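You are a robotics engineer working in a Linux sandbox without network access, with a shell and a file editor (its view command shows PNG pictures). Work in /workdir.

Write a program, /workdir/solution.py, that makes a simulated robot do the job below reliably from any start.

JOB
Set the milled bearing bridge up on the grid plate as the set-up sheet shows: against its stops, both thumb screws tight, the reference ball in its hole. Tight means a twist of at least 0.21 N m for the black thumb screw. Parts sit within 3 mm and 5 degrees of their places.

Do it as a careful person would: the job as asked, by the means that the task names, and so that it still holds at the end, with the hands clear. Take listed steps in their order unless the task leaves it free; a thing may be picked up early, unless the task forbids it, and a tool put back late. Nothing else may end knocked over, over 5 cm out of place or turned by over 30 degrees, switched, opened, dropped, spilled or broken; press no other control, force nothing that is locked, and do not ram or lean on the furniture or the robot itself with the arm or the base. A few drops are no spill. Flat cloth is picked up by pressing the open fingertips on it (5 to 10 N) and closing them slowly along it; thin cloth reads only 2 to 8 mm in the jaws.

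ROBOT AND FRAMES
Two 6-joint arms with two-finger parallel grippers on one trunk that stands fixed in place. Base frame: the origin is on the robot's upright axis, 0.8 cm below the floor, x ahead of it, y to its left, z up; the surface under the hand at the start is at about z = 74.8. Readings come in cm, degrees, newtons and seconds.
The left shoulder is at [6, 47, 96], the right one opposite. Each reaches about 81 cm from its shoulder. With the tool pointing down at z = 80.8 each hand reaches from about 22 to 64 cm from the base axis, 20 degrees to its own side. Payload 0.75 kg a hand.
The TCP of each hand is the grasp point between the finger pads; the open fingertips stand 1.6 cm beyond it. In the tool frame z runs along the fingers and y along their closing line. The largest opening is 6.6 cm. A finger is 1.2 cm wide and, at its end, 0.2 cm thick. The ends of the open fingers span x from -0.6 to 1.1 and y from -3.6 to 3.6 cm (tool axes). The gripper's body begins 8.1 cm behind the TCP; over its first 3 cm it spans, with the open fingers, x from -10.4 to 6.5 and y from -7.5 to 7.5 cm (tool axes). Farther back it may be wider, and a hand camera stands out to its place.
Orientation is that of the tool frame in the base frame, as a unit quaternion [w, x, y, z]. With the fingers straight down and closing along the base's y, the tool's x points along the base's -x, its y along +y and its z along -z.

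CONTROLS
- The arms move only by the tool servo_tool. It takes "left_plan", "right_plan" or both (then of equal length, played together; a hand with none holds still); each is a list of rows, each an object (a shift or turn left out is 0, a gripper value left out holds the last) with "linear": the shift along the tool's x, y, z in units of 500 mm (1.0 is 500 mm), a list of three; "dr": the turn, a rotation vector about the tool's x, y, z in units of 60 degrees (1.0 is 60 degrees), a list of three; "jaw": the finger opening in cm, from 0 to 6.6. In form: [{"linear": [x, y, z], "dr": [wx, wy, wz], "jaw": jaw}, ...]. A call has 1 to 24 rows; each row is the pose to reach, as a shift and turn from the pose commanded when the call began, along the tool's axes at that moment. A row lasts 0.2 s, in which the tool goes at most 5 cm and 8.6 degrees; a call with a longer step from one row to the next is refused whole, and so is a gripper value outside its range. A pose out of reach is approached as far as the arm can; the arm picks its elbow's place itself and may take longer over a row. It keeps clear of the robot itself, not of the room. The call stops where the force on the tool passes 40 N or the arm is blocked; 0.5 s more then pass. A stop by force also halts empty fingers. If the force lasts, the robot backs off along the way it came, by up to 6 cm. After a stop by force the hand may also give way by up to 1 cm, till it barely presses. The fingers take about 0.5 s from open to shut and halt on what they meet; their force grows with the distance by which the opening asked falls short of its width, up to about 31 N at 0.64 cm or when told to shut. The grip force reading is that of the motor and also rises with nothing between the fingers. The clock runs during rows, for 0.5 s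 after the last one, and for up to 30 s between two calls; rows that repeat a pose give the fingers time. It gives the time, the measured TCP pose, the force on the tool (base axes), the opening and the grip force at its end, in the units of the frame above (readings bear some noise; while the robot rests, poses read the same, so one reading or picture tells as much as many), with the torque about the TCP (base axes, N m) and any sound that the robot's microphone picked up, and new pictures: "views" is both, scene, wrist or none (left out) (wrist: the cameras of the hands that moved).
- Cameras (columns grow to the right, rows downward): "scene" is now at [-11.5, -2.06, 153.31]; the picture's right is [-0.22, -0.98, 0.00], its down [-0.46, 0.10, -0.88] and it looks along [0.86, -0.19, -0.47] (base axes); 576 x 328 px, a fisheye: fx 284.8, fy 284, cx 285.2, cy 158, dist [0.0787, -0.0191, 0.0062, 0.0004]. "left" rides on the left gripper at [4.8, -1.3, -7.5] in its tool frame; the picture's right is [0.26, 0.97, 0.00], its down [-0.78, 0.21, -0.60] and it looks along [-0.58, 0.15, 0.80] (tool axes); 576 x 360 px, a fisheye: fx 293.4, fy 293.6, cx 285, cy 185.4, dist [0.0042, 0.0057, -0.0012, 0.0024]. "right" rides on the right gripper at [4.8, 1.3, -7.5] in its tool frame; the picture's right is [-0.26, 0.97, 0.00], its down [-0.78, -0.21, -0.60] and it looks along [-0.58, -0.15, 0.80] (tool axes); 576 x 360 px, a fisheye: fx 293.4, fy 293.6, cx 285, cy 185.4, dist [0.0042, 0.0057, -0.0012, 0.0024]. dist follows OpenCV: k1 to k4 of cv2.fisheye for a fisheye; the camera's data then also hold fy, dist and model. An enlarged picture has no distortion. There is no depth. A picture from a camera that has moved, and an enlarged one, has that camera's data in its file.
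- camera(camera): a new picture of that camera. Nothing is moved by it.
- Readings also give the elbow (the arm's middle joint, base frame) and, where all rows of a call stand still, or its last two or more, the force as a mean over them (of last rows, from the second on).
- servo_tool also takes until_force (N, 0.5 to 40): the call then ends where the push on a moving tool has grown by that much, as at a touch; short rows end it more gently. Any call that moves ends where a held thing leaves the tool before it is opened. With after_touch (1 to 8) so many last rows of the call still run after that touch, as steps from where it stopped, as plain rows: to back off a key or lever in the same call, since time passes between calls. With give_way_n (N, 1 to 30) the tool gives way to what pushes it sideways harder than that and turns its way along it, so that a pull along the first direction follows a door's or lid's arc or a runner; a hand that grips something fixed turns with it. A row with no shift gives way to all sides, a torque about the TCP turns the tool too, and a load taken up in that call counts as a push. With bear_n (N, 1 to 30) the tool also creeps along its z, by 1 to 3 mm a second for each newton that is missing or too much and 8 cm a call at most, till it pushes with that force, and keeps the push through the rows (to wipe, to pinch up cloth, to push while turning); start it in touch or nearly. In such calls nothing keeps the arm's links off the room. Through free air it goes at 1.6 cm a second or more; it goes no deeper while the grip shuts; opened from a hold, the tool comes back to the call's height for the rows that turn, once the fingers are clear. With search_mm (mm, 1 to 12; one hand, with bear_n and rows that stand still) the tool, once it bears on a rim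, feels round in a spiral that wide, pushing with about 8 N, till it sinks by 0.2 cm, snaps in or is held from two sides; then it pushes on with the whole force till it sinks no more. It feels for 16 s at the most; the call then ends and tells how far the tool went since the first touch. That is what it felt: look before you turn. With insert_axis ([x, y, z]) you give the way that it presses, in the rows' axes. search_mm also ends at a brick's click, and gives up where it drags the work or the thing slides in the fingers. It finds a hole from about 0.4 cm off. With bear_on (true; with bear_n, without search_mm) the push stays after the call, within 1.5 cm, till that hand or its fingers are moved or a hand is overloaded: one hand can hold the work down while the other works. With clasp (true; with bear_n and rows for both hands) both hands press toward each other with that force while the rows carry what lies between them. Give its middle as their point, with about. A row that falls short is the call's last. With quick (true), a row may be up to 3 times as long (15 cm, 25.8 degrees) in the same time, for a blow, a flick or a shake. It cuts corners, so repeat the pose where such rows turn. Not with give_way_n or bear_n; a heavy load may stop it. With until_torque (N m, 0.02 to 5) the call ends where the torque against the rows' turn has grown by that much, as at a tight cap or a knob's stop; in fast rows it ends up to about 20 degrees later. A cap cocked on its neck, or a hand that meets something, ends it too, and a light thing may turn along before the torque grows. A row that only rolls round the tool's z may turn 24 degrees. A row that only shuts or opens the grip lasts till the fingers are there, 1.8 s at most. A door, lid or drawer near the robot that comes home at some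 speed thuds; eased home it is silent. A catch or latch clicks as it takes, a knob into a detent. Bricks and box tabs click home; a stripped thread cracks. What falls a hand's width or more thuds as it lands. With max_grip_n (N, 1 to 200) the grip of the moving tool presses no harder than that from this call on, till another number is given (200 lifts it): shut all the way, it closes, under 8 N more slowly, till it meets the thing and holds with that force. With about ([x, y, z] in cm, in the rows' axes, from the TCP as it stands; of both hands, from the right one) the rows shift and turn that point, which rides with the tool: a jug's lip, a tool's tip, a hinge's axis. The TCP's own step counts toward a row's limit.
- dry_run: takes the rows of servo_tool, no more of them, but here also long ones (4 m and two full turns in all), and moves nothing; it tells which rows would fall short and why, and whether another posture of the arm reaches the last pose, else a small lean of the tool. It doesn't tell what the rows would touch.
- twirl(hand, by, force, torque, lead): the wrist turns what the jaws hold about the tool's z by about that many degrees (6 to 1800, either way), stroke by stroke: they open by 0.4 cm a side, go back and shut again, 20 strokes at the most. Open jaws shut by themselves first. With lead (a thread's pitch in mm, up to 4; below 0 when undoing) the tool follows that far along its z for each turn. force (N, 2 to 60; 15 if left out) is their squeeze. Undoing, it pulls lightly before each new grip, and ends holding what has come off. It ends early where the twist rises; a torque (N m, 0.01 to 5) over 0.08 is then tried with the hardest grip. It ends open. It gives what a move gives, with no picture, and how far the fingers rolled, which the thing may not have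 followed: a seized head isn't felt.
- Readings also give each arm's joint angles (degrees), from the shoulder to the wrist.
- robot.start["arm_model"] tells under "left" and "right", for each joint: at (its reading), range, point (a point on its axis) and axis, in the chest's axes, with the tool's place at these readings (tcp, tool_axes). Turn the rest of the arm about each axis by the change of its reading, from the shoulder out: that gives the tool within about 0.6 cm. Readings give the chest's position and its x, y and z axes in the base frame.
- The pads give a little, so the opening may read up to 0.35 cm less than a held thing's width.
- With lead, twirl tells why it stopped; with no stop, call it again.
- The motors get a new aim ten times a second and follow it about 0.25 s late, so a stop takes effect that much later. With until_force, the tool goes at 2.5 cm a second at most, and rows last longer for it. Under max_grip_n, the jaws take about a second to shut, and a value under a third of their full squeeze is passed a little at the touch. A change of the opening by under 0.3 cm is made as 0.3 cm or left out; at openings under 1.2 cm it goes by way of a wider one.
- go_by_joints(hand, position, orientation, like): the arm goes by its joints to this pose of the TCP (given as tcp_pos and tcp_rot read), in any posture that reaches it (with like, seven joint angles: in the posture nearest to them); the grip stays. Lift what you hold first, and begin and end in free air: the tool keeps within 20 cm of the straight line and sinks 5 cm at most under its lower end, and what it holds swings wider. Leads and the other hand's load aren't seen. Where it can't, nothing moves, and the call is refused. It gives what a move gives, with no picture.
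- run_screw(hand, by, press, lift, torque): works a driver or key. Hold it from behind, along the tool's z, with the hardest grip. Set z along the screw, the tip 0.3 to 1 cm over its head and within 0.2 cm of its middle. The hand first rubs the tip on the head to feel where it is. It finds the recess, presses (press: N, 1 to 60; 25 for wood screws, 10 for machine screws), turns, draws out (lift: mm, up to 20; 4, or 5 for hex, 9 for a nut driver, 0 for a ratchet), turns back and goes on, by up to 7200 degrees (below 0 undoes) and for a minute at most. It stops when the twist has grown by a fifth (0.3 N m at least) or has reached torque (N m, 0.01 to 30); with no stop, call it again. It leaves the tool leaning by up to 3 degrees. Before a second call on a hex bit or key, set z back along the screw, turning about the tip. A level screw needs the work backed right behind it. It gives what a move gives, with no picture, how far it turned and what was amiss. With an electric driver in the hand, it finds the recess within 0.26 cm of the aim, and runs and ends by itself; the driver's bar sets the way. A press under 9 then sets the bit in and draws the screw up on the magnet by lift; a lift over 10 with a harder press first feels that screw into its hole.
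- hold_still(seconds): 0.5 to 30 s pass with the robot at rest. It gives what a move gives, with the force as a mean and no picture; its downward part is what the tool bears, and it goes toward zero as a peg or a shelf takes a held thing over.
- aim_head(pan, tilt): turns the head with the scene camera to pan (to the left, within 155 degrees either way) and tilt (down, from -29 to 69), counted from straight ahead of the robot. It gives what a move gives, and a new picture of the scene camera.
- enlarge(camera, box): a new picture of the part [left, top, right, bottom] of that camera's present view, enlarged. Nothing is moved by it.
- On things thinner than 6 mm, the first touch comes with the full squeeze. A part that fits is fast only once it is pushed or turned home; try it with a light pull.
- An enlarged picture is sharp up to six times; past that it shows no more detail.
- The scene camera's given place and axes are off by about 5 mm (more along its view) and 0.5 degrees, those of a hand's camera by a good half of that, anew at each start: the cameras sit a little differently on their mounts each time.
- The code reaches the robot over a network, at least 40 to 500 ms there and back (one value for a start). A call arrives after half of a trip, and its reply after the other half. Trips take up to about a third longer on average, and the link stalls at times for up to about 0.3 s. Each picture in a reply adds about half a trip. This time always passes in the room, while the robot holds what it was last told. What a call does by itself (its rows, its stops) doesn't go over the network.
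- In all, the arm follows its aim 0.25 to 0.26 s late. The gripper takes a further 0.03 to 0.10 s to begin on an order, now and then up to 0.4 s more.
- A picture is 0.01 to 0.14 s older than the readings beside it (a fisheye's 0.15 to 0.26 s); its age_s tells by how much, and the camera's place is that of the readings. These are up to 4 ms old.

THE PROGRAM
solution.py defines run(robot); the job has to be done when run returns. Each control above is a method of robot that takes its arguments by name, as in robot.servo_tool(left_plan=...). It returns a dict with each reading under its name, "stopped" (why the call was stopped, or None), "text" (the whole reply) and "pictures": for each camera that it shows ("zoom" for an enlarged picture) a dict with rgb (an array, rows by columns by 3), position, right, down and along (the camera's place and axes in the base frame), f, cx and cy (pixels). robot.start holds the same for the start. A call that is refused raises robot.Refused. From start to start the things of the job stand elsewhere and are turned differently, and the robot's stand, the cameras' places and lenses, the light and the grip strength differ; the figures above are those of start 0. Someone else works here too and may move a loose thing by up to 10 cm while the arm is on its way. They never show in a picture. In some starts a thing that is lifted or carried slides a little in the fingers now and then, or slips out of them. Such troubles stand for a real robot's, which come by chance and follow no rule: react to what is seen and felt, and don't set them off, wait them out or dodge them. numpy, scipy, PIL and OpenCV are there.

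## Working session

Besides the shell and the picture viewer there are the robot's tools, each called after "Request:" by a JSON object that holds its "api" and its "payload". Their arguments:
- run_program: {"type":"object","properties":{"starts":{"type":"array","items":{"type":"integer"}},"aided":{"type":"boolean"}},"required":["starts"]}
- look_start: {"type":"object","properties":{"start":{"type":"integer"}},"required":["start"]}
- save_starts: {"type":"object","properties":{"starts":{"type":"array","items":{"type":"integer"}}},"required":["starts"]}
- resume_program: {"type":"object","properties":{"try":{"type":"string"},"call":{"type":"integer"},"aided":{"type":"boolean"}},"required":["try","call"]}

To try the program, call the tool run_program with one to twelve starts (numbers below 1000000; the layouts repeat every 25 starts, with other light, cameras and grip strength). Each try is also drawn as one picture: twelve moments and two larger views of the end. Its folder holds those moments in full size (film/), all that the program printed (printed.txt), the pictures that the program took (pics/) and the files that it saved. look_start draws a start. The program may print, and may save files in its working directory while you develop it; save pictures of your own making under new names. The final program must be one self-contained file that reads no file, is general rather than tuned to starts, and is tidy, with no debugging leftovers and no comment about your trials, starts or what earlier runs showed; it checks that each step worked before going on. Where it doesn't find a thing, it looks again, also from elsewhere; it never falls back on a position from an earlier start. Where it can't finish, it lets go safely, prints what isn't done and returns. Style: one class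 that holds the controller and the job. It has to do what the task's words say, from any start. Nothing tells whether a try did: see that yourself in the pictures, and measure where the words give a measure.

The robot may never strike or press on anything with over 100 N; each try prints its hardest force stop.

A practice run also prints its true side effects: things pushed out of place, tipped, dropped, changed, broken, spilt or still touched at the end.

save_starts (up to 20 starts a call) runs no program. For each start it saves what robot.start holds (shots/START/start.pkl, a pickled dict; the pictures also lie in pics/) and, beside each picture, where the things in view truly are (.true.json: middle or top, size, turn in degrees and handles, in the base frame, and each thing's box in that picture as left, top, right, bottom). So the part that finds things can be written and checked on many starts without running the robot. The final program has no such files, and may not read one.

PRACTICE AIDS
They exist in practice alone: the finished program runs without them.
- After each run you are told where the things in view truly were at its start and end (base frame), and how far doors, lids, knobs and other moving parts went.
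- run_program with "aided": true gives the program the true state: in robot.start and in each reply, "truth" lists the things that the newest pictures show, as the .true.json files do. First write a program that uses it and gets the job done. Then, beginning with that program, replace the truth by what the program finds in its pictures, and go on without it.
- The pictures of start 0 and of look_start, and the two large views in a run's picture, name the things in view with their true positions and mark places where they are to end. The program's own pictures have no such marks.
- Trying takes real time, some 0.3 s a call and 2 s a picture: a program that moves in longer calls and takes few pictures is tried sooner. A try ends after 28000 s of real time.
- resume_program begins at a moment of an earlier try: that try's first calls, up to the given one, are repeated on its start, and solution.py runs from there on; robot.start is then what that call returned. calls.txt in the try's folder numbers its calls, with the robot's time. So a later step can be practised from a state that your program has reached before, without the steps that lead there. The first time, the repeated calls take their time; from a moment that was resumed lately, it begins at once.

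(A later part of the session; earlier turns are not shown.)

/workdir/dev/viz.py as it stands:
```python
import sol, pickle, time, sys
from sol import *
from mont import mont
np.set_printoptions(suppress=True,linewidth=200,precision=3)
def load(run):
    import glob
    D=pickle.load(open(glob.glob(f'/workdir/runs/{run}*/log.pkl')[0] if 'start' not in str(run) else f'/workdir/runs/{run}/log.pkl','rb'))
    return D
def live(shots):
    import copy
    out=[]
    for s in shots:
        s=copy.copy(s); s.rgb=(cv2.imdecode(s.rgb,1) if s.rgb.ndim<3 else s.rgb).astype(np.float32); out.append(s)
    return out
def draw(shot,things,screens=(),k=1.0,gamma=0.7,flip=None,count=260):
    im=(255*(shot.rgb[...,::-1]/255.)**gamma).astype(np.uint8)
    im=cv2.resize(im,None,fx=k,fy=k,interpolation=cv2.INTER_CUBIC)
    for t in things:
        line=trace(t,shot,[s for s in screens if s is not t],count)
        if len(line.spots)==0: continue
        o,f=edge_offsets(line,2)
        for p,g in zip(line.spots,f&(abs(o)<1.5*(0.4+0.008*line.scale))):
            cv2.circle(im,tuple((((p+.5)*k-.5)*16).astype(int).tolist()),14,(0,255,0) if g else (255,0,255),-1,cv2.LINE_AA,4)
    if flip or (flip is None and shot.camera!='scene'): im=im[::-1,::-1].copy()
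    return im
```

```bash
cd /workdir && cat dev/src/30_vision.py dev/src/40_fit.py; cat dev/harness.py dev/e6.py dev/build.sh dev/ed.py
```

```text
# ---------------------------------------------------------------- pictures

def picture(data):
    """A picture with its lens; `given` is the camera's pose in the base frame as the robot tells it."""
    U, _, V = np.linalg.svd(np.array([data["right"], data["down"], data["along"]]).T)
    return Record(rgb=np.asarray(data["rgb"], np.float32), given=frame(data["position"], U @ V), pose=None,
                  focal=np.array([data["f"], data.get("fy", data["f"])]),
                  centre=np.array([data["cx"], data["cy"]]),
                  fisheye=np.array(data["dist"]) if data.get("model") == "fisheye" else None, screens=[])


def swell(shot, angle):
    return 1 + sum(k * angle ** (2 * n + 2) for n, k in enumerate(shot.fisheye))


def pixels(shot, points, pose=None):
    P = at(inverse(shot.pose if pose is None else pose), points)
    if shot.fisheye is None:
        return shot.centre + shot.focal * P[..., :2] / np.maximum(P[..., 2:], 1e-3)
    angle = np.arctan2(length(P[..., :2]), P[..., 2])
    return shot.centre + shot.focal * unit(P[..., :2]) * (angle * swell(shot, angle))[..., None]


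def rays(shot, spots):
    flat = (np.asarray(spots, float) - shot.centre) / shot.focal
    if shot.fisheye is None:
        angle = np.arctan(length(flat))
    else:
        angle = length(flat)
        for _ in range(8):
            angle = length(flat) / swell(shot, angle)
    return np.concatenate([unit(flat) * np.sin(angle)[..., None], np.cos(angle)[..., None]], -1) @ shot.pose[:3, :3].T


def on_level(shot, spots, height):
    """Where the rays through these pixels meet the level plane at that height."""
    way, eye = rays(shot, spots), shot.pose[:3, 3]
    return eye + way * (height - eye[2]) / way[..., 2:]


def inside(shot, spots, border=0):
    return ((spots >= border) & (spots <= np.array(shot.rgb.shape[1::-1]) - 1 - border)).all(-1)


def sample(image, spots):
    spots = spots.astype(np.float32)
    return cv2.remap(image, spots[..., 0], spots[..., 1], cv2.INTER_LINEAR, borderMode=cv2.BORDER_REPLICATE)


def plate_guesses(shot, height):
    """Poses, in the frame of the picture's pose, of dark patches of the plate's size, the likeliest first."""
    grey = np.log(shot.rgb.mean(2) + 10)
    steps = np.arange(-110.0, 111)
    level = np.stack(np.meshgrid(steps, steps, [height]), -1)[:, :, 0]
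    found = []
    for yaw in range(0, 180, 5):
        points = level @ rot("z", yaw).T
        spots = pixels(shot, points)
        top = sample(grey, spots)
        within, ends, flanks = (cv2.blur(top, size) for size in ((23, 15), (2, 15), (23, 2)))
        around = np.min([np.roll(ends, 16, 1), np.roll(ends, -16, 1), np.roll(flanks, 11, 0), np.roll(flanks, -11, 0)], 0)
        contrast = around - within - np.sqrt(np.abs(cv2.blur(top * top, (23, 15)) - within**2))
        peaks = (contrast == cv2.dilate(contrast, np.ones((21, 21)))) & (contrast > 0)
        peaks &= inside(shot, spots, 15) & (length(points[..., :2]) < 95)
        found += [(merit, place, yaw) for merit, place in zip(contrast[peaks], points[peaks])]
    guesses = []
    for _, place, yaw in sorted(found, key=lambda entry: -entry[0]):
        if all(length(place - other[:3, 3]) > 10 for other in guesses):
            guesses.append(frame(place, rot("z", yaw if rot("z", yaw)[:, 1] @ place > 0 else yaw + 180)))
    return guesses


def dark_spots(shot):
    """Middles and areas of the small patches that are much darker than all round them."""
    grey = cv2.GaussianBlur(shot.rgb.mean(2), (0, 0), 0.7)
    ground = cv2.morphologyEx(cv2.morphologyEx(grey, cv2.MORPH_OPEN, np.ones((7, 7))), cv2.MORPH_CLOSE, np.ones((45, 45)))
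    depth = np.clip((0.62 - grey / (ground + 1)) / 0.3, 0, 1)
    count, labels, stats, _ = cv2.connectedComponentsWithStats((depth > 0).astype(np.uint8))
    rows, columns = np.indices(grey.shape)
    area, across, down = (np.bincount(labels.ravel(), (depth * w).ravel(), count) for w in (1, columns, rows))
    whole = inside(shot, stats[:, :2], 1) & inside(shot, stats[:, :2] + stats[:, 2:4] - 1, 1)
    keep = whole & (area > 4) & (area < 3000)
    return np.c_[across, down][keep] / area[keep, None], area[keep]


def grid_view(shot, pose):
    """For a camera at this pose: the point that each hole's dark part centres on, and its area in pixels."""
    away = GRID - pose[:3, 3]
    steep = np.maximum(-away[:, 2], 1e-3) / length(away[:, :2])
    level = unit(away * [1, 1, 0])
    near, far = np.minimum(CHAMFER / steep, CHAMFER), CHAMFER / steep
    points = GRID - level * ((near + far) / 2)[:, None]
    spots = pixels(shot, points, pose)
    a = pixels(shot, points + level * np.maximum(BORE + (near - far) / 2, 0)[:, None], pose) - spots
    b = pixels(shot, points + np.cross(level, [0, 0, BORE]), pose) - spots
    area = np.pi * np.abs(a[:, 0] * b[:, 1] - a[:, 1] * b[:, 0])
    return points, spots, np.where((steep > 0.27) & inside(shot, spots, 3), area, 0)


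def match_grid(shot, spots, areas, pose, tolerances):
    """Refines a camera pose on the plate's holes. Gives the pose, how sure it is, and the holes matched."""
    if len(spots) < 4:
        return None
    for tolerance in tolerances:
        points, expected, area = grid_view(shot, pose)
        apart = length(expected[:, None] - spots)
        misfit = np.abs(np.sqrt(areas) - np.sqrt(area)[:, None]) > 1.2 + (0.08 + 0.02 * tolerance) * np.sqrt(areas)
        apart[misfit | (area[:, None] < 8)] = np.inf
        partner = apart.argmin(1)
        used = (apart.min(1) < tolerance) & (apart.argmin(0)[partner] == np.arange(len(GRID)))
        if used.sum() < 4:
            return None
        fit = least_squares(lambda x: np.r_[(pixels(shot, points[used], pose @ nudge(x)) - spots[partner[used]]).ravel(),
                                            0.2 * x], np.zeros(6), loss="soft_l1", f_scale=0.4)
        pose = pose @ nudge(fit.x)
    error = np.sqrt(np.mean(fit.fun[:-6] ** 2))
    return Record(pose=pose, used=used, error=error, spread=inverse(fit.jac.T @ fit.jac) * max(error, 0.25) ** 2)


def search_grid(shot, pose, pivot, shift, swing):
    """Matches the grid from many guesses round a rough camera pose and gives the match with the most holes."""
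    spots, areas = dark_spots(shot)
    random = np.random.default_rng(0)
    best = None
    for k in range(60):
        guess = frame(pivot) @ nudge(random.normal(size=6) * np.r_[shift, swing] * min(k / 8, 1)) @ frame(-pivot) @ pose
        match = match_grid(shot, spots, areas, guess, (16, 9, 5, 2))
        if match and (best is None or match.used.sum() - 4 * match.error > best.used.sum() - 4 * best.error):
            best = match
            if best.used.sum() >= 37:
                break
    return best


# ---------------------------------------------------------------- fitting shapes to pictures

def colours_of(rgb):
    """Masks of the pixels that have no particular colour, or one of COLOURS."""
    some = rgb[::8, ::8].reshape(-1, 3) + 1
    cast = some[some.min(1) > 0.65 * some.max(1)].sum(0) + 1000
    even = cv2.GaussianBlur(rgb, (0, 0), 1.0) * (cast.mean() / cast / 255)
    hue, richness, light = cv2.split(cv2.cvtColor(even, cv2.COLOR_RGB2HSV))
    return np.array([np.zeros(hue.shape, bool),
                     (np.abs(wrap(hue - 212)) < 30) & (richness > 0.3) & (light > 0.13),
                     (np.abs(wrap(hue - 358)) < 28) & (richness > 0.36) & (light > 0.1),
                     (np.abs(wrap(hue - 45)) < 18) & (richness > 0.45) & (light > 0.12),
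                     light < 0.33])


def edge_map(shot):
    """For eight directions, each pixel's distance from the nearest edge that runs that way; and the colour masks."""
    if not hasattr(shot, "cache"):
        smooth = cv2.GaussianBlur(np.sqrt(shot.rgb + 12), (0, 0), 1.1) * 40
        gx, gy = cv2.Sobel(smooth, cv2.CV_32F, 1, 0), cv2.Sobel(smooth, cv2.CV_32F, 0, 1)
        noise = max(np.median(np.hypot(gx, gy)), 7)
        edges = cv2.Canny(gx.astype(np.int16), gy.astype(np.int16), 2.5 * noise, 4.2 * noise, L2gradient=True) > 0
        twice = np.degrees(np.arctan2(2 * (gx * gy).sum(2), (gx * gx - gy * gy).sum(2)))
        apart = [cv2.distanceTransform((~(edges & (np.abs(wrap(twice - 45 * k)) < 42))).astype(np.uint8), cv2.DIST_L2, 3)
                 for k in range(8)]
        shot.cache = np.array(apart), colours_of(shot.rgb)
    return shot.cache


def trace(thing, shot, screens, count=260, border=4):
    """The part of a thing's outline that the picture should show."""
    eye = shot.pose[:3, 3]
    points, along, out, colours = outline(thing, eye, count)
    R = thing.pose[:3, :3]
    points, along, out = at(thing.pose, points), along @ R.T, out @ R.T
    spots = pixels(shot, points)
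    run = pixels(shot, points + 0.01 * along) - spots
    normals = unit(run)[:, ::-1] * [1, -1]
    outward = np.sign(((pixels(shot, points + 0.01 * out) - spots) * normals).sum(1))
    scale = shot.focal[0] / length(points - eye)
    keep = (inside(shot, spots, border) & (length(run) > 0.003 * scale) & ~hidden_by([thing], eye, points, -0.012)
            & ~hidden_by([*screens, *shot.screens], eye, points, 0.06))
    return Record(shot=shot, points=points[keep], spots=spots[keep], normals=normals[keep], scale=scale[keep],
                  outward=outward[keep], colours=(colours * (outward != 0))[keep],
                  bins=np.round(bearing(normals[keep]) / 22.5).astype(int) % 8)


def agreement(line, spots, slack):
    """How well an outline, moved to these pixels, lies on the picture's edges and round its colour (0 to 1)."""
    apart, masks = edge_map(line.shot)

    def lookup(stack, layer, where):
        column, row = np.moveaxis(np.clip(where + 0.5, 0, np.array(stack.shape[:0:-1]) - 1).astype(int), -1, 0)
        return stack[layer, row, column]

    edges = np.exp(-0.5 * (lookup(apart, line.bins, spots) / slack) ** 2).mean(-1)
    tinted = line.colours > 0
    if tinted.sum() < 5:
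        return edges
    within = (spots - line.normals * (0.2 * line.scale * line.outward)[:, None])[..., tinted, :]
    return edges * np.clip(0.15 + 1.3 * lookup(masks, line.colours[tinted], within).mean(-1), 0, 1)


def sightings(form, stances, shot, wanted):
    """The likeliest poses of a thing in the picture. Each of the stances may be shifted sideways to wanted places."""
    colour = form.solids[0].colour
    apart, masks = edge_map(shot)
    telling = cv2.erode(masks[colour].astype(np.uint8), np.ones((3, 3))) if colour else (apart.min(0) < 1).astype(np.uint8)
    tile = int(min(0.22 * shot.focal[0], 192))
    spots = np.argwhere(cv2.dilate(telling, np.ones((41, 41)))[::4, ::4])[:, ::-1] * 4
    tiles = spots // tile @ [1, 100]
    found = []
    for stance, ground in stances:
        middle = at(stance, form.middle)
        places = on_level(shot, spots, middle[2])
        fitting = wanted(places, ground) & (rays(shot, spots)[:, 2] < -0.3)
        for number in np.unique(tiles[fitting]):
            members = np.flatnonzero(fitting & (tiles == number))
            centre = places[members].mean(0)
            line = trace(body(form, frame(centre - middle) @ stance), shot, [body(GROUND, frame([0, 0, ground]))], 90, -999)
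            if len(line.spots) >= 30:
                moved = line.spots + (spots[members] - pixels(shot, centre))[:, None]
                merit = agreement(line, moved, 2 + 0.015 * np.ptp(line.spots, axis=0).max())
                for _ in range(3):
                    place = places[members[merit.argmax()]]
                    found.append((merit.max(), frame(place - middle) @ stance, ground))
                    merit[length(places[members] - place) < 2] = 0
    return sorted(found, key=lambda entry: -entry[0])


def edge_offsets(line, reach):
    """How far across the outline the picture's edge lies at each point, in pixels, and whether there is one."""
    steps = np.arange(-reach - 1.5, reach + 1.6, 0.5)
    across = line.spots[:, None] + steps[:, None] * line.normals[:, None]
    along = line.normals[:, None, ::-1] * [1, -1]
    profile = np.mean([sample(line.shot.rgb, across + k * along) for k in (-2, -1, 0, 1, 2)], 0)
    slope = length(profile[:, 4:] + profile[:, 3:-1] - profile[:, 1:-3] - profile[:, :-4])
    before, here, after, steps = slope[:, :-2], slope[:, 1:-1], slope[:, 2:], steps[3:-3]
    merit = np.sqrt(here) * (here >= before) * (here > after) * (here > 12) * np.exp(-(steps / reach) ** 2)
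    best = np.arange(len(merit)), merit.argmax(1)
    bend = np.minimum(before[best] - 2 * here[best] + after[best], -1e-6)
    return steps[best[1]] + np.clip(0.25 * (before[best] - after[best]) / bend, -0.5, 0.5), merit[best] > 0


def fit_body(thing, shots, doubt, screens=(), pivot=None):
    """Fits a thing's outline to the pictures.

    doubt is how far it may be off: along and about the axes of pivot, a frame fixed to the thing.
    Gives the pose, and how well the pictures confirm it (0 to 1).
    """
    doubt = np.array(doubt, float)
    pivot = np.eye(4) if pivot is None else pivot
    random = np.random.default_rng(0)

    def posed(x):
        return thing.pose @ pivot @ nudge(x[:6] * doubt) @ inverse(pivot)

    def traces(x):
        pose = posed(x)
        lines = [trace(body(thing.shape, pose), shot, screens) for shot in shots]
        lines = [line for line in lines if len(line.spots) >= 12]
        for line in lines:
            moved = [at(posed(x + step) @ inverse(pose), line.points) for step in 0.01 * np.eye(7)[:6]]
            line.slopes = (pixels(line.shot, np.array(moved)) - line.spots) / 0.01
        return lines

    x, cloud = np.zeros(7), np.eye(6)
    for stage in range(5):
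        lines = traces(x)
        if not lines:
            return Record(pose=thing.pose, merit=0.0)
        tries = random.multivariate_normal(np.zeros(6), cloud, 2500 if stage == 0 else 800)
        merit = -0.004 * ((x[:6] + tries) ** 2).sum(1)
        for line in lines:
            moves = np.tensordot(tries, line.slopes, 1)
            merit += agreement(line, line.spots + moves, max(0.25 * moves.std(), 1.2)) / len(lines)
        best = tries[np.argsort(-merit)[:25]]
        x[:6] += best[0]
        cloud = 0.5 * (best - best[0]).T @ (best - best[0]) / len(best)
    for reach in (5, 3, 2, 2):
        lines = traces(x) or lines
        offsets, found = (np.concatenate(part) for part in zip(*(edge_offsets(line, reach) for line in lines)))
        J = np.concatenate([np.c_[(line.slopes * line.normals).sum(2).T, 0.006 * line.scale * line.outward] for line in lines])
        noise = np.concatenate([0.4 + 0.008 * line.scale for line in lines])
        step = np.zeros(7)
        for width in np.linspace(reach, 1.2, 5):
            weight = found / (1 + ((offsets - J @ step) / (width * noise)) ** 2) ** 2 / (2.5 * noise) ** 2
            step = np.linalg.solve(J.T * weight @ J + np.eye(7), J.T * weight @ offsets - x)
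        x += step
    lines = traces(x) or lines
    merit = np.mean([agreement(line, line.spots, 1.2 + 0.015 * line.scale) for line in lines])
    return Record(pose=posed(x), merit=merit)

# ================= development harness
import pickle, time, traceback, copy, builtins
np.set_printoptions(suppress=True, linewidth=220, precision=2)
LINES=[]
def say(*a): LINES.append(' '.join(str(x) for x in a))
class Logged:
    def __init__(s, robot, n0=0): s.robot=robot; s.start=robot.start; s.Refused=robot.Refused; s.log=[]; s.n=n0; s.last=dict(robot.start); s.wait={}
    def __getattr__(s, name):
        def f(**kw):
            t=time.time(); s.n+=1; r=getattr(s.robot,name)(**kw); s.last.update(r); w=s.wait.setdefault(name,[0,0]); w[0]+=1; w[1]=round(w[1]+time.time()-t,1)
            s.log.append(dict(name=name,kw=kw,r={k:v for k,v in r.items() if k!='pictures'},n=s.n))
            extra=[l for l in r['text'].split('\n') if not l.startswith(('time_s','left_','right_','chest','head pan','left joints','right joints'))]
            if (extra and name=='servo_tool') or r['stopped']: say('   !!#%d'%s.n,name,str(r['stopped'])[:70],[x for x in extra if not x.startswith('stop')])
            return r
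        return f
KEEP=[]
def keep(tag,job,**kw):
    def small(v):
        if isinstance(v,(list,tuple)): return [small(x) for x in v]
        if hasattr(v,'rgb'):
            v=copy.copy(v); v.rgb=cv2.imencode('.jpg',v.rgb.astype(np.uint8),[1,97])[1]; v.__dict__.pop('cache',None); return v
        if hasattr(v,'pose') and hasattr(v,'shape'): return body(v.shape,v.pose.copy())
        return copy.deepcopy(v)
    KEEP.append(dict(tag=tag,n=job.robot.n,**{k:small(v) for k,v in kw.items()}))
def checkpoint(job,name):
    d={k:v for k,v in job.__dict__.items() if k!='robot'}
    pickle.dump((job.robot.n,d),open('cp_%s.pkl'%name,'wb')); say('CHECKPOINT',name,'call',job.robot.n,'t',job.robot.last['time_s'])
def restore(robot,path):
    n,d=pickle.load(open(path,'rb')); job=object.__new__(Dev); job.__dict__.update(d); job.robot=Logged(robot,n); job.note(robot.start); JOB.append(job)
    for p in job.parts: p.shape,p.grips=SHAPES[p.kind],grips_for(p.kind)
    return job
def dump(job):
    say(job.robot.wait,'cpu %.0f'%time.process_time())
    pickle.dump(dict(log=job.robot.log,keep=KEEP,state={k:v for k,v in job.__dict__.items() if k!='robot'}),open('log.pkl','wb')); open('trace.txt','w').write('\n'.join(LINES)+'\n')
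JOB=[]; TAG=['']
_fit_body=fit_body
def fit_body(thing,shots,doubt,screens=(),pivot=None):
    f=_fit_body(thing,shots,doubt,screens,pivot)
    if TAG[0]:
        kind=[k for k in SHAPES if SHAPES[k] is thing.shape][0]; m=thing.shape.middle
        say('   fit[%d]'%len(KEEP),TAG[0],kind,'pose',f.pose[:3,3],'d',at(f.pose,m)-at(thing.pose,m),turn_vector(f.pose[:3,:3]@thing.pose[:3,:3].T).round(1),'merit %.2f'%f.merit)
        keep(TAG[0],JOB[0],shots=shots,kind=kind,prior=thing.pose,pose=f.pose,doubt=doubt,screens=list(screens),pivot=pivot,merit=f.merit)
    return f
class Dev(SetUp):
    def st(s,arm,*a): say('  #%d'%s.robot.n,*a,'gap',arm.gap,'F',(s.base[:3,:3]@arm.wrench[:3]).round(0))
    def spot(s,arm,part,*a): TAG[0]='spot'; super().spot(arm,part,*a)
    def spot_in_hand(s,arm,part): TAG[0]='hand'; super().spot_in_hand(arm,part)
    def pick_out(s,shot,parts):
        TAG[0]='find' if parts[0].last is not None else ''; super().pick_out(shot,parts)
        got=[six(p.pose) for p in parts if p.pose is not None]
        if got: say('  #%d found'%s.robot.n,shot.camera,parts[0].kind,*got)
    def check_grid(s,arm):
        T=s.tool(arm); shot=super().check_grid(arm); m=match_grid(shot,*dark_spots(shot),shot.pose,(4,2))
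        say('   grid',m and (int(m.used.sum()),round(float(m.error),2)),'shift',s.tool(arm)[:3,3]-T[:3,3]); return shot
    def dip(s,arm,angle):
        T=s.tool(arm); super().dip(arm,angle); s.st(arm,'dip %.2f'%angle,s.tool(arm)[:3,3]-T[:3,3],'tip',at(s.tool(arm)@arm.load.in_hand,arm.load.shape.corners[:,2].min()*UP))
    def settle(s,arm,T,point,*a,**kw):
        misses=[]; g=s.glide
        def glide(*b,**k): g(*b,**k); m=at(T,point)-at(s.tool(arm),point); y=unit(T[:2,1]); misses.append(np.array([y@m[:2],y[1]*m[0]-y[0]*m[1],m[2]]))
        s.glide=glide
        try: super().settle(arm,T,point,*a,**kw)
        finally: del s.glide; s.st(arm,'settle',*misses,'turn',turn_vector(T[:3,:3]@s.tool(arm)[:3,:3].T).round(1),'q',arm.q.round(0))
    def sink(s,arm,height,*a,**k):
        T=s.tool(arm)
        try: super().sink(arm,height,*a,**k)
        finally: s.st(arm,'sink',s.tool(arm)[:3,3]-[*T[:2,3],height])
    def jaws(s,arm,jaw,**k):
        T=s.tool(arm); super().jaws(arm,jaw,**k); s.st(arm,'jaws',round(jaw,1),s.tool(arm)[:3,3]-T[:3,3])
    def take(s,a,part,g):
        say('#%d TAKE'%s.robot.n,part.kind,a.name,'tilt %.0f width %.1f cost %.1f'%(np.degrees(np.arccos(-g.pose[2,2])),g.width,g.cost),six(part.pose).round(1)); super().take(a,part,g)
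    def put(s,a,part,P): say('#%d PUT'%s.robot.n,part.kind,six(P).round(1)); super().put(a,part,P)
    def lay_against_stops(s,a,part): super().lay_against_stops(a,part); say('   gaps held',stop_gaps(part.goal,s.tool(a)@part.in_hand))
    def in_place(s,part):
        r=super().in_place(part)
        if part.kind=='bridge' and part.pose[2,3]>0: say('   gaps seen',stop_gaps(part.goal,part.pose),r)
        return r
    def stroke(s,part): a,g,h=super().stroke(part); say('#%d TURN'%s.robot.n,a.name,h[[0,-1]],'tilt %.0f'%np.degrees(np.arccos(-g.pose[2,2]))); return a,g,h
    def play(s,arm,rows,**k):
        T=s.tool(arm); r=super().play(arm,rows,**k)
        if 'until_torque' in k:
            tr=[t for t in s.robot.last.get('truth',[]) if 'screw' in t['name']]; tr=sorted(tr,key=lambda t:length(t['centre']-arm.told[:3,3]))[:1]
            say('    #%d stroke'%s.robot.n,round(k['until_torque'],2),r,'turned %.0f'%turn_vector(s.tool(arm)[:3,:3]@T[:3,:3].T)[2],arm.wrench[3:],s.robot.last[arm.name+'_finger_force'],[(t['yaw'],t['centre'][2]) for t in tr])
        return r
    def recover(s): say('#%d TROUBLE'%s.robot.n,traceback.format_exc().split('\n')[-2]); super().recover()
def steps(job,first,last=12):
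    try:
        if first<0: job.prepare(); say('plate',six(inverse(job.base)),[len(a.views) for a in job.arms]); checkpoint(job,'p')
        for k in range(max(first,0),last):
            job.step(SHEET[k][0],SHEET[k][2]); checkpoint(job,k)
    except Exception: print(traceback.format_exc()[-900:])
    dump(job)
def run(robot):
    job=Dev(Logged(robot)); JOB.append(job); steps(job,-1)
#!/bin/bash
# usage: build.sh [experiment file]
cd /workdir
cat dev/src/*.py > dev/sol.py
cp dev/sol.py solution.py
if [ -n "$1" ]; then cat dev/harness.py "$1" >> solution.py; fi
python3 -m py_compile solution.py
def sub(f,a,b,n=1):
    p='/workdir/dev/src/'+f+'.py' if '/' not in f else '/workdir/'+f; s=open(p).read(); assert s.count(a)==n,(f,s.count(a),a[:70]); open(p,'w').write(s.replace(a,b))
def cut(f,a,z,b):
    "replace from a up to (not including) z"
    p='/workdir/dev/src/'+f+'.py' if '/' not in f else '/workdir/'+f; s=open(p).read(); assert s.count(a)==1,(f,s.count(a),a[:70]); i=s.index(a); j=len(s) if z is None else s.index(z,i+1); open(p,'w').write(s[:i]+b+s[j:])
```

```bash
cd /workdir && for n in 0 3 6 15 10 112 25; do echo == $n; grep -E "TROUBLE|!!" runs/025_start$n/trace.txt | cut -c1-160; tail -2 runs/025_start$n/trace.txt | cut -c1-250; done; python3 dev/fin.py 025
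```

```text
== 0
   !!#87 servo_tool stopped in row 1 (left hand): the force on the tool passed its limit a []
#87 TROUBLE RuntimeError: the left arm was stopped: stopped in row 1 (left hand): the force on the tool passed its limit at 40 N (the readings are from after th
   !!#88 servo_tool None []
   !!#89 servo_tool None []
   !!#91 servo_tool None []
   !!#92 servo_tool None []
   !!#93 servo_tool None []
   !!#95 servo_tool None []
   !!#96 servo_tool None []
   !!#97 servo_tool None []
   !!#98 servo_tool None []
   !!#99 servo_tool None []
   !!#100 servo_tool None []
   !!#101 servo_tool None []
   !!#104 servo_tool None []
   !!#105 servo_tool None []
   !!#106 servo_tool None []
   !!#107 servo_tool None []
   !!#109 servo_tool None []
   !!#111 servo_tool None []
   !!#112 servo_tool None []
   !!#113 servo_tool None []
   !!#114 servo_tool None []
   !!#115 servo_tool None []
   !!#116 servo_tool None []
   !!#119 servo_tool None []
   !!#120 servo_tool None []
   !!#121 servo_tool None []
   !!#122 servo_tool None []
   !!#123 servo_tool None []
   !!#124 servo_tool None []
   !!#126 servo_tool None []
   !!#127 servo_tool None []
   !!#129 servo_tool None []
   !!#130 servo_tool None []
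   !!#131 servo_tool None []
   !!#132 servo_tool None []
   !!#133 servo_tool None []
   !!#134 servo_tool None []
   !!#135 servo_tool None []
   !!#138 servo_tool None []
   !!#139 servo_tool None []
   !!#140 servo_tool None []
   !!#141 servo_tool None []
   !!#143 servo_tool None []
   !!#145 servo_tool None []
   !!#146 servo_tool None []
   !!#147 servo_tool None []
   !!#148 servo_tool None []
   !!#149 servo_tool None []
   !!#150 servo_tool None []
   !!#153 servo_tool None []
   !!#154 servo_tool None []
   !!#155 servo_tool None []
   !!#156 servo_tool None []
   !!#158 servo_tool None []
   !!#160 servo_tool None []
   !!#161 servo_tool None []
   !!#163 servo_tool None []
   !!#164 servo_tool None []
   !!#165 servo_tool None []
   !!#166 servo_tool None []
   !!#167 servo_tool None []
   !!#170 servo_tool None []
   !!#171 servo_tool None []
   !!#172 servo_tool None []
   !!#173 servo_tool None []
   !!#174 servo_tool None []
   !!#175 servo_tool None []
   !!#176 servo_tool None []
   !!#177 servo_tool None []
   !!#178 servo_tool None []
   !!#179 servo_tool None []
   !!#180 servo_tool None []
   !!#182 servo_tool None []
   !!#184 servo_tool None []
   !!#185 servo_tool None []
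   !!#186 servo_tool None []
   !!#187 servo_tool None []
   !!#188 servo_tool None []
   !!#189 servo_tool None []
   !!#192 servo_tool None []
   !!#193 servo_tool None []
   !!#194 servo_tool None []
   !!#195 servo_tool None []
   !!#196 servo_tool None []
   !!#197 servo_tool None []
   !!#198 servo_tool None []
   !!#199 servo_tool None []
   !!#200 servo_tool None []
   !!#202 servo_tool None []
   !!#204 servo_tool None []
   !!#205 servo_tool None []
   !!#207 servo_tool None []
   !!#208 servo_tool None []
   !!#209 servo_tool None []
   !!#210 servo_tool None []
   !!#211 servo_tool None []
   !!#214 servo_tool None []
   !!#215 servo_tool None []
   !!#216 servo_tool None []
   !!#217 servo_tool None []
   !!#218 servo_tool None []
   !!#219 servo_tool None []
   !!#221 servo_tool None []
   !!#223 servo_tool None []
   !!#224 servo_tool None []
   !!#226 servo_tool None []
   !!#227 servo_tool None []
   !!#228 servo_tool None []
   !!#229 servo_tool None []
   !!#230 servo_tool None []
   !!#231 servo_tool None []
   !!#232 servo_tool None []
   !!#235 servo_tool None []
   !!#236 servo_tool None []
   !!#237 servo_tool None []
   !!#238 servo_tool None []
   !!#239 servo_tool None []
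   !!#240 servo_tool None []
   !!#242 servo_tool None []
   !!#243 servo_tool None []
   !!#245 servo_tool None []
   !!#246 servo_tool None []
   !!#247 servo_tool None []
   !!#248 servo_tool None []
   !!#249 servo_tool None []
   !!#250 servo_tool None []
   !!#253 servo_tool None []
   !!#254 servo_tool None []
   !!#255 servo_tool None []
   !!#256 servo_tool None []
   !!#257 servo_tool None []
   !!#258 servo_tool None []
   !!#259 servo_tool None []
   !!#260 servo_tool None []
   !!#261 servo_tool None []
   !!#263 servo_tool None []
   !!#265 servo_tool None []
   !!#266 servo_tool None []
   !!#267 servo_tool None []
   !!#268 servo_tool None []
   !!#269 servo_tool None []
   !!#272 servo_tool None []
   !!#273 servo_tool None []
   !!#274 servo_tool None []
   !!#275 servo_tool None []
   !!#276 servo_tool None []
   !!#278 servo_tool None []
   !!#279 servo_tool None []
   !!#281 servo_tool None []
   !!#282 servo_tool None []
   !!#283 servo_tool None []
   !!#284 servo_tool None []
   !!#285 servo_tool None []
   !!#288 servo_tool None []
   !!#289 servo_tool None []
   !!#290 servo_tool None []
   !!#291 servo_tool None []
   !!#292 servo_tool None []
   !!#294 servo_tool None []
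   !!#296 servo_tool None []
   !!#297 servo_tool None []
   !!#298 servo_tool None []
   !!#300 servo_tool None []
   !!#301 servo_tool None []
   !!#302 servo_tool None []
   !!#303 servo_tool None []
   !!#304 servo_tool stopped in row 9 (left hand): the held thing left the tool; the comman []
#304 TROUBLE RuntimeError: the left arm was stopped: stopped in row 9 (left hand): the held thing left the tool; the commanded pose is now the measured one
   !!#305 servo_tool None []
   !!#315 servo_tool None []
   !!#316 servo_tool None []
   !!#318 servo_tool None []
   !!#321 servo_tool None []
   !!#322 servo_tool None []
   !!#325 servo_tool None []
   !!#326 servo_tool None []
   !!#328 servo_tool None []
   !!#329 servo_tool None []
#330 TROUBLE RuntimeError: the screw is not where it was expected
   !!#331 servo_tool None []
   !!#332 servo_tool None []
   !!#342 servo_tool None []
   !!#343 servo_tool None []
   !!#345 servo_tool None []
   !!#347 servo_tool None []
   !!#348 servo_tool None []
#349 TROUBLE RuntimeError: the screw is not where it was expected
   !!#350 servo_tool None []
   !!#351 servo_tool None []
   !!#356 servo_tool None []
   !!#357 servo_tool None []
   !!#359 servo_tool None []
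   !!#360 servo_tool None []
#360 TROUBLE RuntimeError: the left hand did not get down
   !!#361 servo_tool None []
   !!#362 servo_tool None []
   !!#364 servo_tool None []
   !!#365 servo_tool None []
#366 TROUBLE RuntimeError: the screw is not where it was expected
   !!#367 servo_tool None []
   !!#368 servo_tool None []
   !!#378 servo_tool None []
   !!#379 servo_tool None []
   !!#381 servo_tool None []
   !!#383 servo_tool None []
   !!#384 servo_tool None []
#385 TROUBLE RuntimeError: the screw is not where it was expected
   !!#386 servo_tool None []
   !!#387 servo_tool None []
   !!#397 servo_tool None []
   !!#398 servo_tool None []
   !!#401 servo_tool None []
   !!#402 servo_tool None []
#403 TROUBLE RuntimeError: the screw is not where it was expected
   !!#404 servo_tool None []
   !!#405 servo_tool None []
   !!#415 servo_tool None []
   !!#416 servo_tool None []
   !!#418 servo_tool None []
   !!#420 servo_tool None []
   !!#421 servo_tool None []
#422 TROUBLE RuntimeError: the screw is not where it was expected
   !!#423 servo_tool None []
   !!#424 servo_tool None []
   !!#434 servo_tool None []
   !!#435 servo_tool None []
   !!#437 servo_tool None []
   !!#439 servo_tool None []
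   !!#440 servo_tool None []
   !!#442 servo_tool None []
   !!#443 servo_tool None []
   !!#444 servo_tool None []
#444 TROUBLE RuntimeError: the fingers closed to 0.0 cm on the screw
   !!#445 servo_tool None []
   !!#446 servo_tool None []
   !!#456 servo_tool None []
   !!#457 servo_tool None []
   !!#459 servo_tool None []
#460 TROUBLE RuntimeError: the screw is not where it was expected
   !!#461 servo_tool None []
   !!#462 servo_tool None []
   !!#472 servo_tool None []
   !!#473 servo_tool None []
  #474 found right screw [23.6  -2.53 -0.85  1.76 79.58 -2.06]
{'go_by_joints': [31, 36.2], 'aim_head': [1, 1.4], 'enlarge': [112, 102.3], 'servo_tool': [288, 542.6], 'camera': [42, 33.0]} cpu 144
== 3
   !!#364 servo_tool stopped in row 5 (left hand): the torque grew by the amount asked; the []
   !!#375 servo_tool stopped in row 3 (left hand): the torque grew by the amount asked; the []
   !!#386 servo_tool stopped in row 3 (left hand): the torque grew by the amount asked; the []
   !!#477 servo_tool stopped in row 3 (right hand): the torque grew by the amount asked; th []
   !!#488 servo_tool stopped in row 5 (right hand): the torque grew by the amount asked; th []
   !!#499 servo_tool stopped in row 3 (right hand): the torque grew by the amount asked; th []
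CHECKPOINT 11 call 544 t 1208.1
{'go_by_joints': [17, 18.4], 'aim_head': [1, 1.5], 'enlarge': [58, 46.4], 'servo_tool': [438, 867.8], 'camera': [30, 24.8]} cpu 43
== 6
   !!#495 servo_tool stopped in row 3 (right hand): the torque grew by the amount asked; th []
   !!#503 servo_tool stopped in row 4 (right hand): the torque grew by the amount asked; th []
   !!#508 servo_tool stopped in row 3 (right hand): the torque grew by the amount asked; th []
   !!#516 servo_tool stopped in row 5 (right hand): the torque grew by the amount asked; th []
   !!#521 servo_tool stopped in row 3 (right hand): the torque grew by the amount asked; th []
   !!#612 servo_tool stopped in row 9 (right hand): the torque grew by the amount asked; th []
   !!#620 servo_tool stopped in row 4 (right hand): the torque grew by the amount asked; th []
   !!#625 servo_tool stopped in row 2 (right hand): the torque grew by the amount asked; th []
   !!#636 servo_tool stopped in row 7 (right hand): the torque grew by the amount asked; th []
CHECKPOINT 11 call 687 t 1668.6
{'go_by_joints': [26, 28.8], 'aim_head': [1, 1.5], 'enlarge': [73, 67.0], 'servo_tool': [552, 1143.8], 'camera': [35, 34.8]} cpu 52
== 15
   !!#505 servo_tool stopped in row 3 (right hand): the torque grew by the amount asked; th []
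   !!#516 servo_tool stopped in row 3 (right hand): the torque grew by the amount asked; th []
   !!#527 servo_tool stopped in row 2 (right hand): the torque grew by the amount asked; th []
   !!#621 servo_tool stopped in row 3 (right hand): the torque grew by the amount asked; th []
   !!#632 servo_tool stopped in row 3 (right hand): the torque grew by the amount asked; th []
   !!#643 servo_tool stopped in row 3 (right hand): the torque grew by the amount asked; th []
CHECKPOINT 11 call 665 t 1532.7
{'go_by_joints': [20, 22.5], 'aim_head': [1, 1.4], 'enlarge': [67, 58.3], 'servo_tool': [545, 1082.2], 'camera': [32, 28.9]} cpu 48
== 10
   !!#231 servo_tool stopped in row 10 (right hand): the held thing left the tool; the comm []
#231 TROUBLE RuntimeError: the right arm was stopped: stopped in row 10 (right hand): the held thing left the tool; the commanded pose is now the measured one
#331 TROUBLE RuntimeError: the clamp did not enter its hole
   !!#437 servo_tool stopped in row 6 (left hand): the torque grew by the amount asked; the []
   !!#448 servo_tool stopped in row 6 (left hand): the torque grew by the amount asked; the []
   !!#462 servo_tool stopped in row 3 (left hand): the torque grew by the amount asked; the []
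   !!#554 servo_tool stopped in row 4 (right hand): the torque grew by the amount asked; th []
   !!#565 servo_tool stopped in row 3 (right hand): the torque grew by the amount asked; th []
   !!#576 servo_tool stopped in row 3 (right hand): the torque grew by the amount asked; th []
CHECKPOINT 11 call 621 t 1477.6
{'go_by_joints': [24, 30.1], 'aim_head': [1, 1.6], 'enlarge': [64, 55.5], 'servo_tool': [500, 1035.8], 'camera': [32, 28.6]} cpu 51
== 112
#197 TROUBLE RuntimeError: the clamp did not enter its hole
   !!#297 servo_tool stopped in row 3 (right hand): the torque grew by the amount asked; th []
   !!#308 servo_tool stopped in row 4 (right hand): the torque grew by the amount asked; th []
   !!#319 servo_tool stopped in row 5 (right hand): the torque grew by the amount asked; th []
   !!#418 servo_tool stopped in row 4 (right hand): the torque grew by the amount asked; th []
   !!#429 servo_tool stopped in row 5 (right hand): the torque grew by the amount asked; th []
#459 TROUBLE RuntimeError: the screw did not come tight on its clamp
   !!#468 servo_tool stopped in row 3 (right hand): the torque grew by the amount asked; th []
   !!#482 servo_tool stopped in row 3 (right hand): the torque grew by the amount asked; th []
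   !!#499 servo_tool stopped in row 4 (right hand): the torque grew by the amount asked; th []
CHECKPOINT 11 call 520 t 1137.4
{'go_by_joints': [13, 9.2], 'aim_head': [2, 3.4], 'enlarge': [54, 46.1], 'servo_tool': [431, 924.6], 'camera': [20, 17.3]} cpu 40
== 25
#233 TROUBLE RuntimeError: the pin did not enter its hole
   !!#473 servo_tool stopped in row 5 (right hand): the torque grew by the amount asked; th []
   !!#484 servo_tool stopped in row 3 (right hand): the torque grew by the amount asked; th []
   !!#489 servo_tool stopped in row 7 (right hand): the torque grew by the amount asked; th []
   !!#497 servo_tool stopped in row 3 (right hand): the torque grew by the amount asked; th []
   !!#588 servo_tool stopped in row 3 (right hand): the torque grew by the amount asked; th []
   !!#593 servo_tool stopped in row 6 (right hand): the torque grew by the amount asked; th []
   !!#598 servo_tool stopped in row 3 (right hand): the torque grew by the amount asked; th []
   !!#603 servo_tool stopped in row 3 (right hand): the torque grew by the amount asked; th []
   !!#608 servo_tool stopped in row 4 (right hand): the torque grew by the amount asked; th []
   !!#613 servo_tool stopped in row 4 (right hand): the torque grew by the amount asked; th []
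   !!#618 servo_tool stopped in row 3 (right hand): the torque grew by the amount asked; th []
CHECKPOINT 11 call 639 t 1488.9
{'go_by_joints': [26, 27.5], 'aim_head': [1, 1.7], 'enlarge': [68, 57.8], 'servo_tool': [510, 1031.0], 'camera': [34, 30.0]} cpu 51
025_start0 n12 round max 31.98 tilt 107 | br [-0.08 -0.   -0.06] yaw 0 t0 | cl [0.09 0.05 0.  ] yaw 1 t0 | cl [0.24 0.85 0.  ] yaw -27 t0
025_start10 n12 round max 6.70 tilt 4 | br [-0.1   0.08 -0.08] yaw -0 t0 | cl [ 0.   -0.08 -0.01] yaw -2 t0 | cl [-0.02  0.02 -0.01] yaw -1 t0
025_start112 n12 round max 15.01 tilt 0 | br [ 0.14 -0.11  0.03] yaw -0 t0 | cl [ 0.05 -0.06 -0.01] yaw -1 t0 | cl [-0.05 -0.07 -0.01] yaw 1 t0
025_start12 -
025_start15 n12 round max 0.10 tilt 3 | br [ 0.23  0.04 -0.06] yaw -0 t0 | cl [ 0.02 -0.    0.  ] yaw 2 t0 | cl [-0.05 -0.08  0.  ] yaw -0 t0
025_start25 n12 round max 4.25 tilt 2 | br [ 0.04  0.1  -0.06] yaw 1 t0 | cl [-0.03 -0.03  0.  ] yaw 1 t0 | cl [-0.01 -0.03  0.  ] yaw 2 t0
025_start3 n12 round max 6.72 tilt 4 | br [-0.04  0.03 -0.08] yaw 1 t0 | cl [ 0.03 -0.07 -0.01] yaw 1 t0 | cl [-0.04 -0.18 -0.01] yaw 2 t0
025_start6 n12 round max 6.71 tilt 2 | br [-0.05  0.11  0.01] yaw 0 t0 | cl [ 0.05 -0.05 -0.02] yaw 0 t0 | cl [-0.01 -0.06 -0.02] yaw 2 t0/workdir/dev/fin.py:19: RuntimeWarning: Mean of empty slice.
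  A=np.array([e[1] for e in E]);B=np.array([e[2] for e in E]); a=(A-A.mean(0))[:,:2]@[1,1j]; b=(B-B.mean(0))[:,:2]@[1,1j]
numpy/_core/_methods.py:144: RuntimeWarning: invalid value encountered in scalar divide
  ret = ret.dtype.type(ret / rcount)
```

```bash
cd /workdir && grep -v "servo_tool None" runs/025_start0/trace.txt > /tmp/t0.txt; awk '/^#7[0-9] TAKE/,/^#10[0-9] /' /tmp/t0.txt | cut -c1-260 | head -40; echo ....; awk '/^#29[0-9] TAKE/,/^#366/' /tmp/t0.txt | cut -c1-200 | grep -v "fit.* find"; python3 - <<'E'
import pickle,sys
sys.path.insert(0,'dev')
from sol import *
L=pickle.load(open('runs/025_start0/log.pkl','rb'))['log']
for e in L:
    if e['n'] in (87,88,304): print(e['n'],e['r']['stopped'],[l for l in e['r']['text'].split('\n') if not l.startswith(('time_s','left_','right_','chest','head'))])
E
```

```text
....
#293 TAKE screw left tilt 30 width 2.8 cost 0.1 [ 1.5 -6.   3.2 -1.4 -0.6 -1. ]
   fit[41] spot screw pose [ 1.48 -5.97  3.14] d [-0.02  0.09 -0.04] [1.4 1.1 1.1] merit 0.75
  #300 settle [-0.14  0.05  0.07] turn [ 0.  -0.2 -0.1] q [-45.  48.  62.   1.  42.   1.] gap 4.15 F [-2. -2. -3.]
  #301 sink [ 0.   -0.01 -0.  ] gap 4.15 F [-5. -3. -2.]
  #302 jaws 0 [ 0.01 -0.01 -0.  ] gap 2.65 F [ 6.  3. -1.]
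#303 PUT screw [-7.5  0.   4.2  0.   0.   0. ]
   !!#304 servo_tool stopped in row 9 (left hand): the held thing left the tool; the comman []
#304 TROUBLE RuntimeError: the left arm was stopped: stopped in row 9 (left hand): the held thing left the tool; the commanded pose is now the measured one
  #305 jaws 4.2 [-0.01  0.04  0.01] gap 4.22 F [2. 1. 0.]
  #327 found left screw [ -12.45    5.92    1.12  110.75    8.28 -133.09]
#327 TAKE screw left tilt 38 width 2.8 cost 0.4 [ -12.4    5.9    1.1  110.8    8.3 -133.1]
   fit[84] spot screw pose [-12.12   5.75   1.12] d [ 0.33 -0.23  0.01] [-0.1 -0.1 -2.8] merit 0.04
   fit[85] spot screw pose [-13.24   8.78   1.16] d [-0.77  2.7   0.08] [-0.1 -1.5 -7.6] merit 0.05
   fit[86] spot screw pose [-11.62   6.02   1.07] d [ 0.51  0.19 -0.05] [-0.2 -0.2 -3.7] merit 0.05
#330 TROUBLE RuntimeError: the screw is not where it was expected
  #331 jaws 4.2 [-0.  0. -0.] gap 4.2 F [ 2.  0. -3.]
  #346 found left screw [ -12.46    5.89    1.21  111.14    7.13 -133.94]
#346 TAKE screw left tilt 45 width 2.8 cost 0.8 [ -12.5    5.9    1.2  111.1    7.1 -133.9]
   fit[117] spot screw pose [-12.05   5.68   1.23] d [ 0.41 -0.23 -0.  ] [-0.2  1.1 -1.2] merit 0.03
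   fit[118] spot screw pose [-12.86   2.65   1.28] d [-0.41 -3.18  0.1 ] [ 0.3 -0.9  2.4] merit 0.04
   fit[119] spot screw pose [-11.3    5.97   1.24] d [0.76 0.2  0.02] [-0.2 -0.4 -4.1] merit 0.04
#349 TROUBLE RuntimeError: the screw is not where it was expected
  #350 jaws 4.2 [-0.01  0.   -0.  ] gap 4.2 F [-0. -1. -1.]
  #355 found scene screw [-18.49  -1.83  -0.88  36.96  74.28 -43.59]
#355 TAKE screw left tilt 38 width 2.8 cost 1.4 [-18.5  -1.8  -0.9  37.   74.3 -43.6]
   fit[130] spot screw pose [-18.13  -1.32  -0.71] d [0.35 0.49 0.14] [-1.2 -0.8  1.1] merit 0.39
   fit[131] spot screw pose [-18.52  -1.46  -1.13] d [-0.16  0.23 -0.38] [-4.8 -3.6  8.7] merit 0.42
   fit[132] spot screw pose [-18.4   -1.36  -1.11] d [ 0.15  0.1  -0.04] [-1.8 -1.9 -1.1] merit 0.50
  #359 settle [-0.04 -0.01 -0.02] turn [-0.2 -0.3  0.4] q [ -43.   49.   70.   36.   74. -115.] gap 4.2 F [ 4.  3. -0.]
  #360 sink [0.54 0.09 0.68] gap 4.2 F [13.  6.  2.]
#360 TROUBLE RuntimeError: the left hand did not get down
  #361 jaws 4.2 [0. 0. 0.] gap 4.2 F [12.  6.  3.]
#363 TAKE screw left tilt 52 width 2.8 cost 1.3 [-18.4  -1.4  -1.1  82.  -33.8 112.7]
   fit[133] spot screw pose [-19.21  -1.76  -1.17] d [-0.79 -0.37 -0.04] [ 0.4  0.2 -1.6] merit 0.23
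   fit[134] spot screw pose [-18.42  -1.62  -1.21] d [ 0.01 -0.21 -0.08] [ 0.6  0.4 -2.4] merit 0.22
   fit[135] spot screw pose [-17.82  -2.23  -1.15] d [ 1.31 -0.55  0.03] [0.3 0.9 5.5] merit 0.29
#366 TROUBLE RuntimeError: the screw is not where it was expected
87 stopped in row 1 (left hand): the force on the tool passed its limit at 40 N (the readings are from after the stop); the commanded pose is now the measured one ["left joints allow a turn about the tool's z of: [50.0, -300.0]", 'stops so far: 1, the hardest at 40 N', 'stopped in row 1 (left hand): the force on the tool passed its limit at 40 N (the readings are from after the stop); the commanded pose is now the measured one']
88 None ["left joints allow a turn about the tool's z of: [50.0, -300.0]", 'stops so far: 1, the hardest at 40 N']
304 stopped in row 9 (left hand): the held thing left the tool; the commanded pose is now the measured one ["left joints allow a turn about the tool's z of: [170.0, -170.0]", 'stops so far: 1, the hardest at 40 N', 'stopped in row 9 (left hand): the held thing left the tool; the commanded pose is now the measured one']
```

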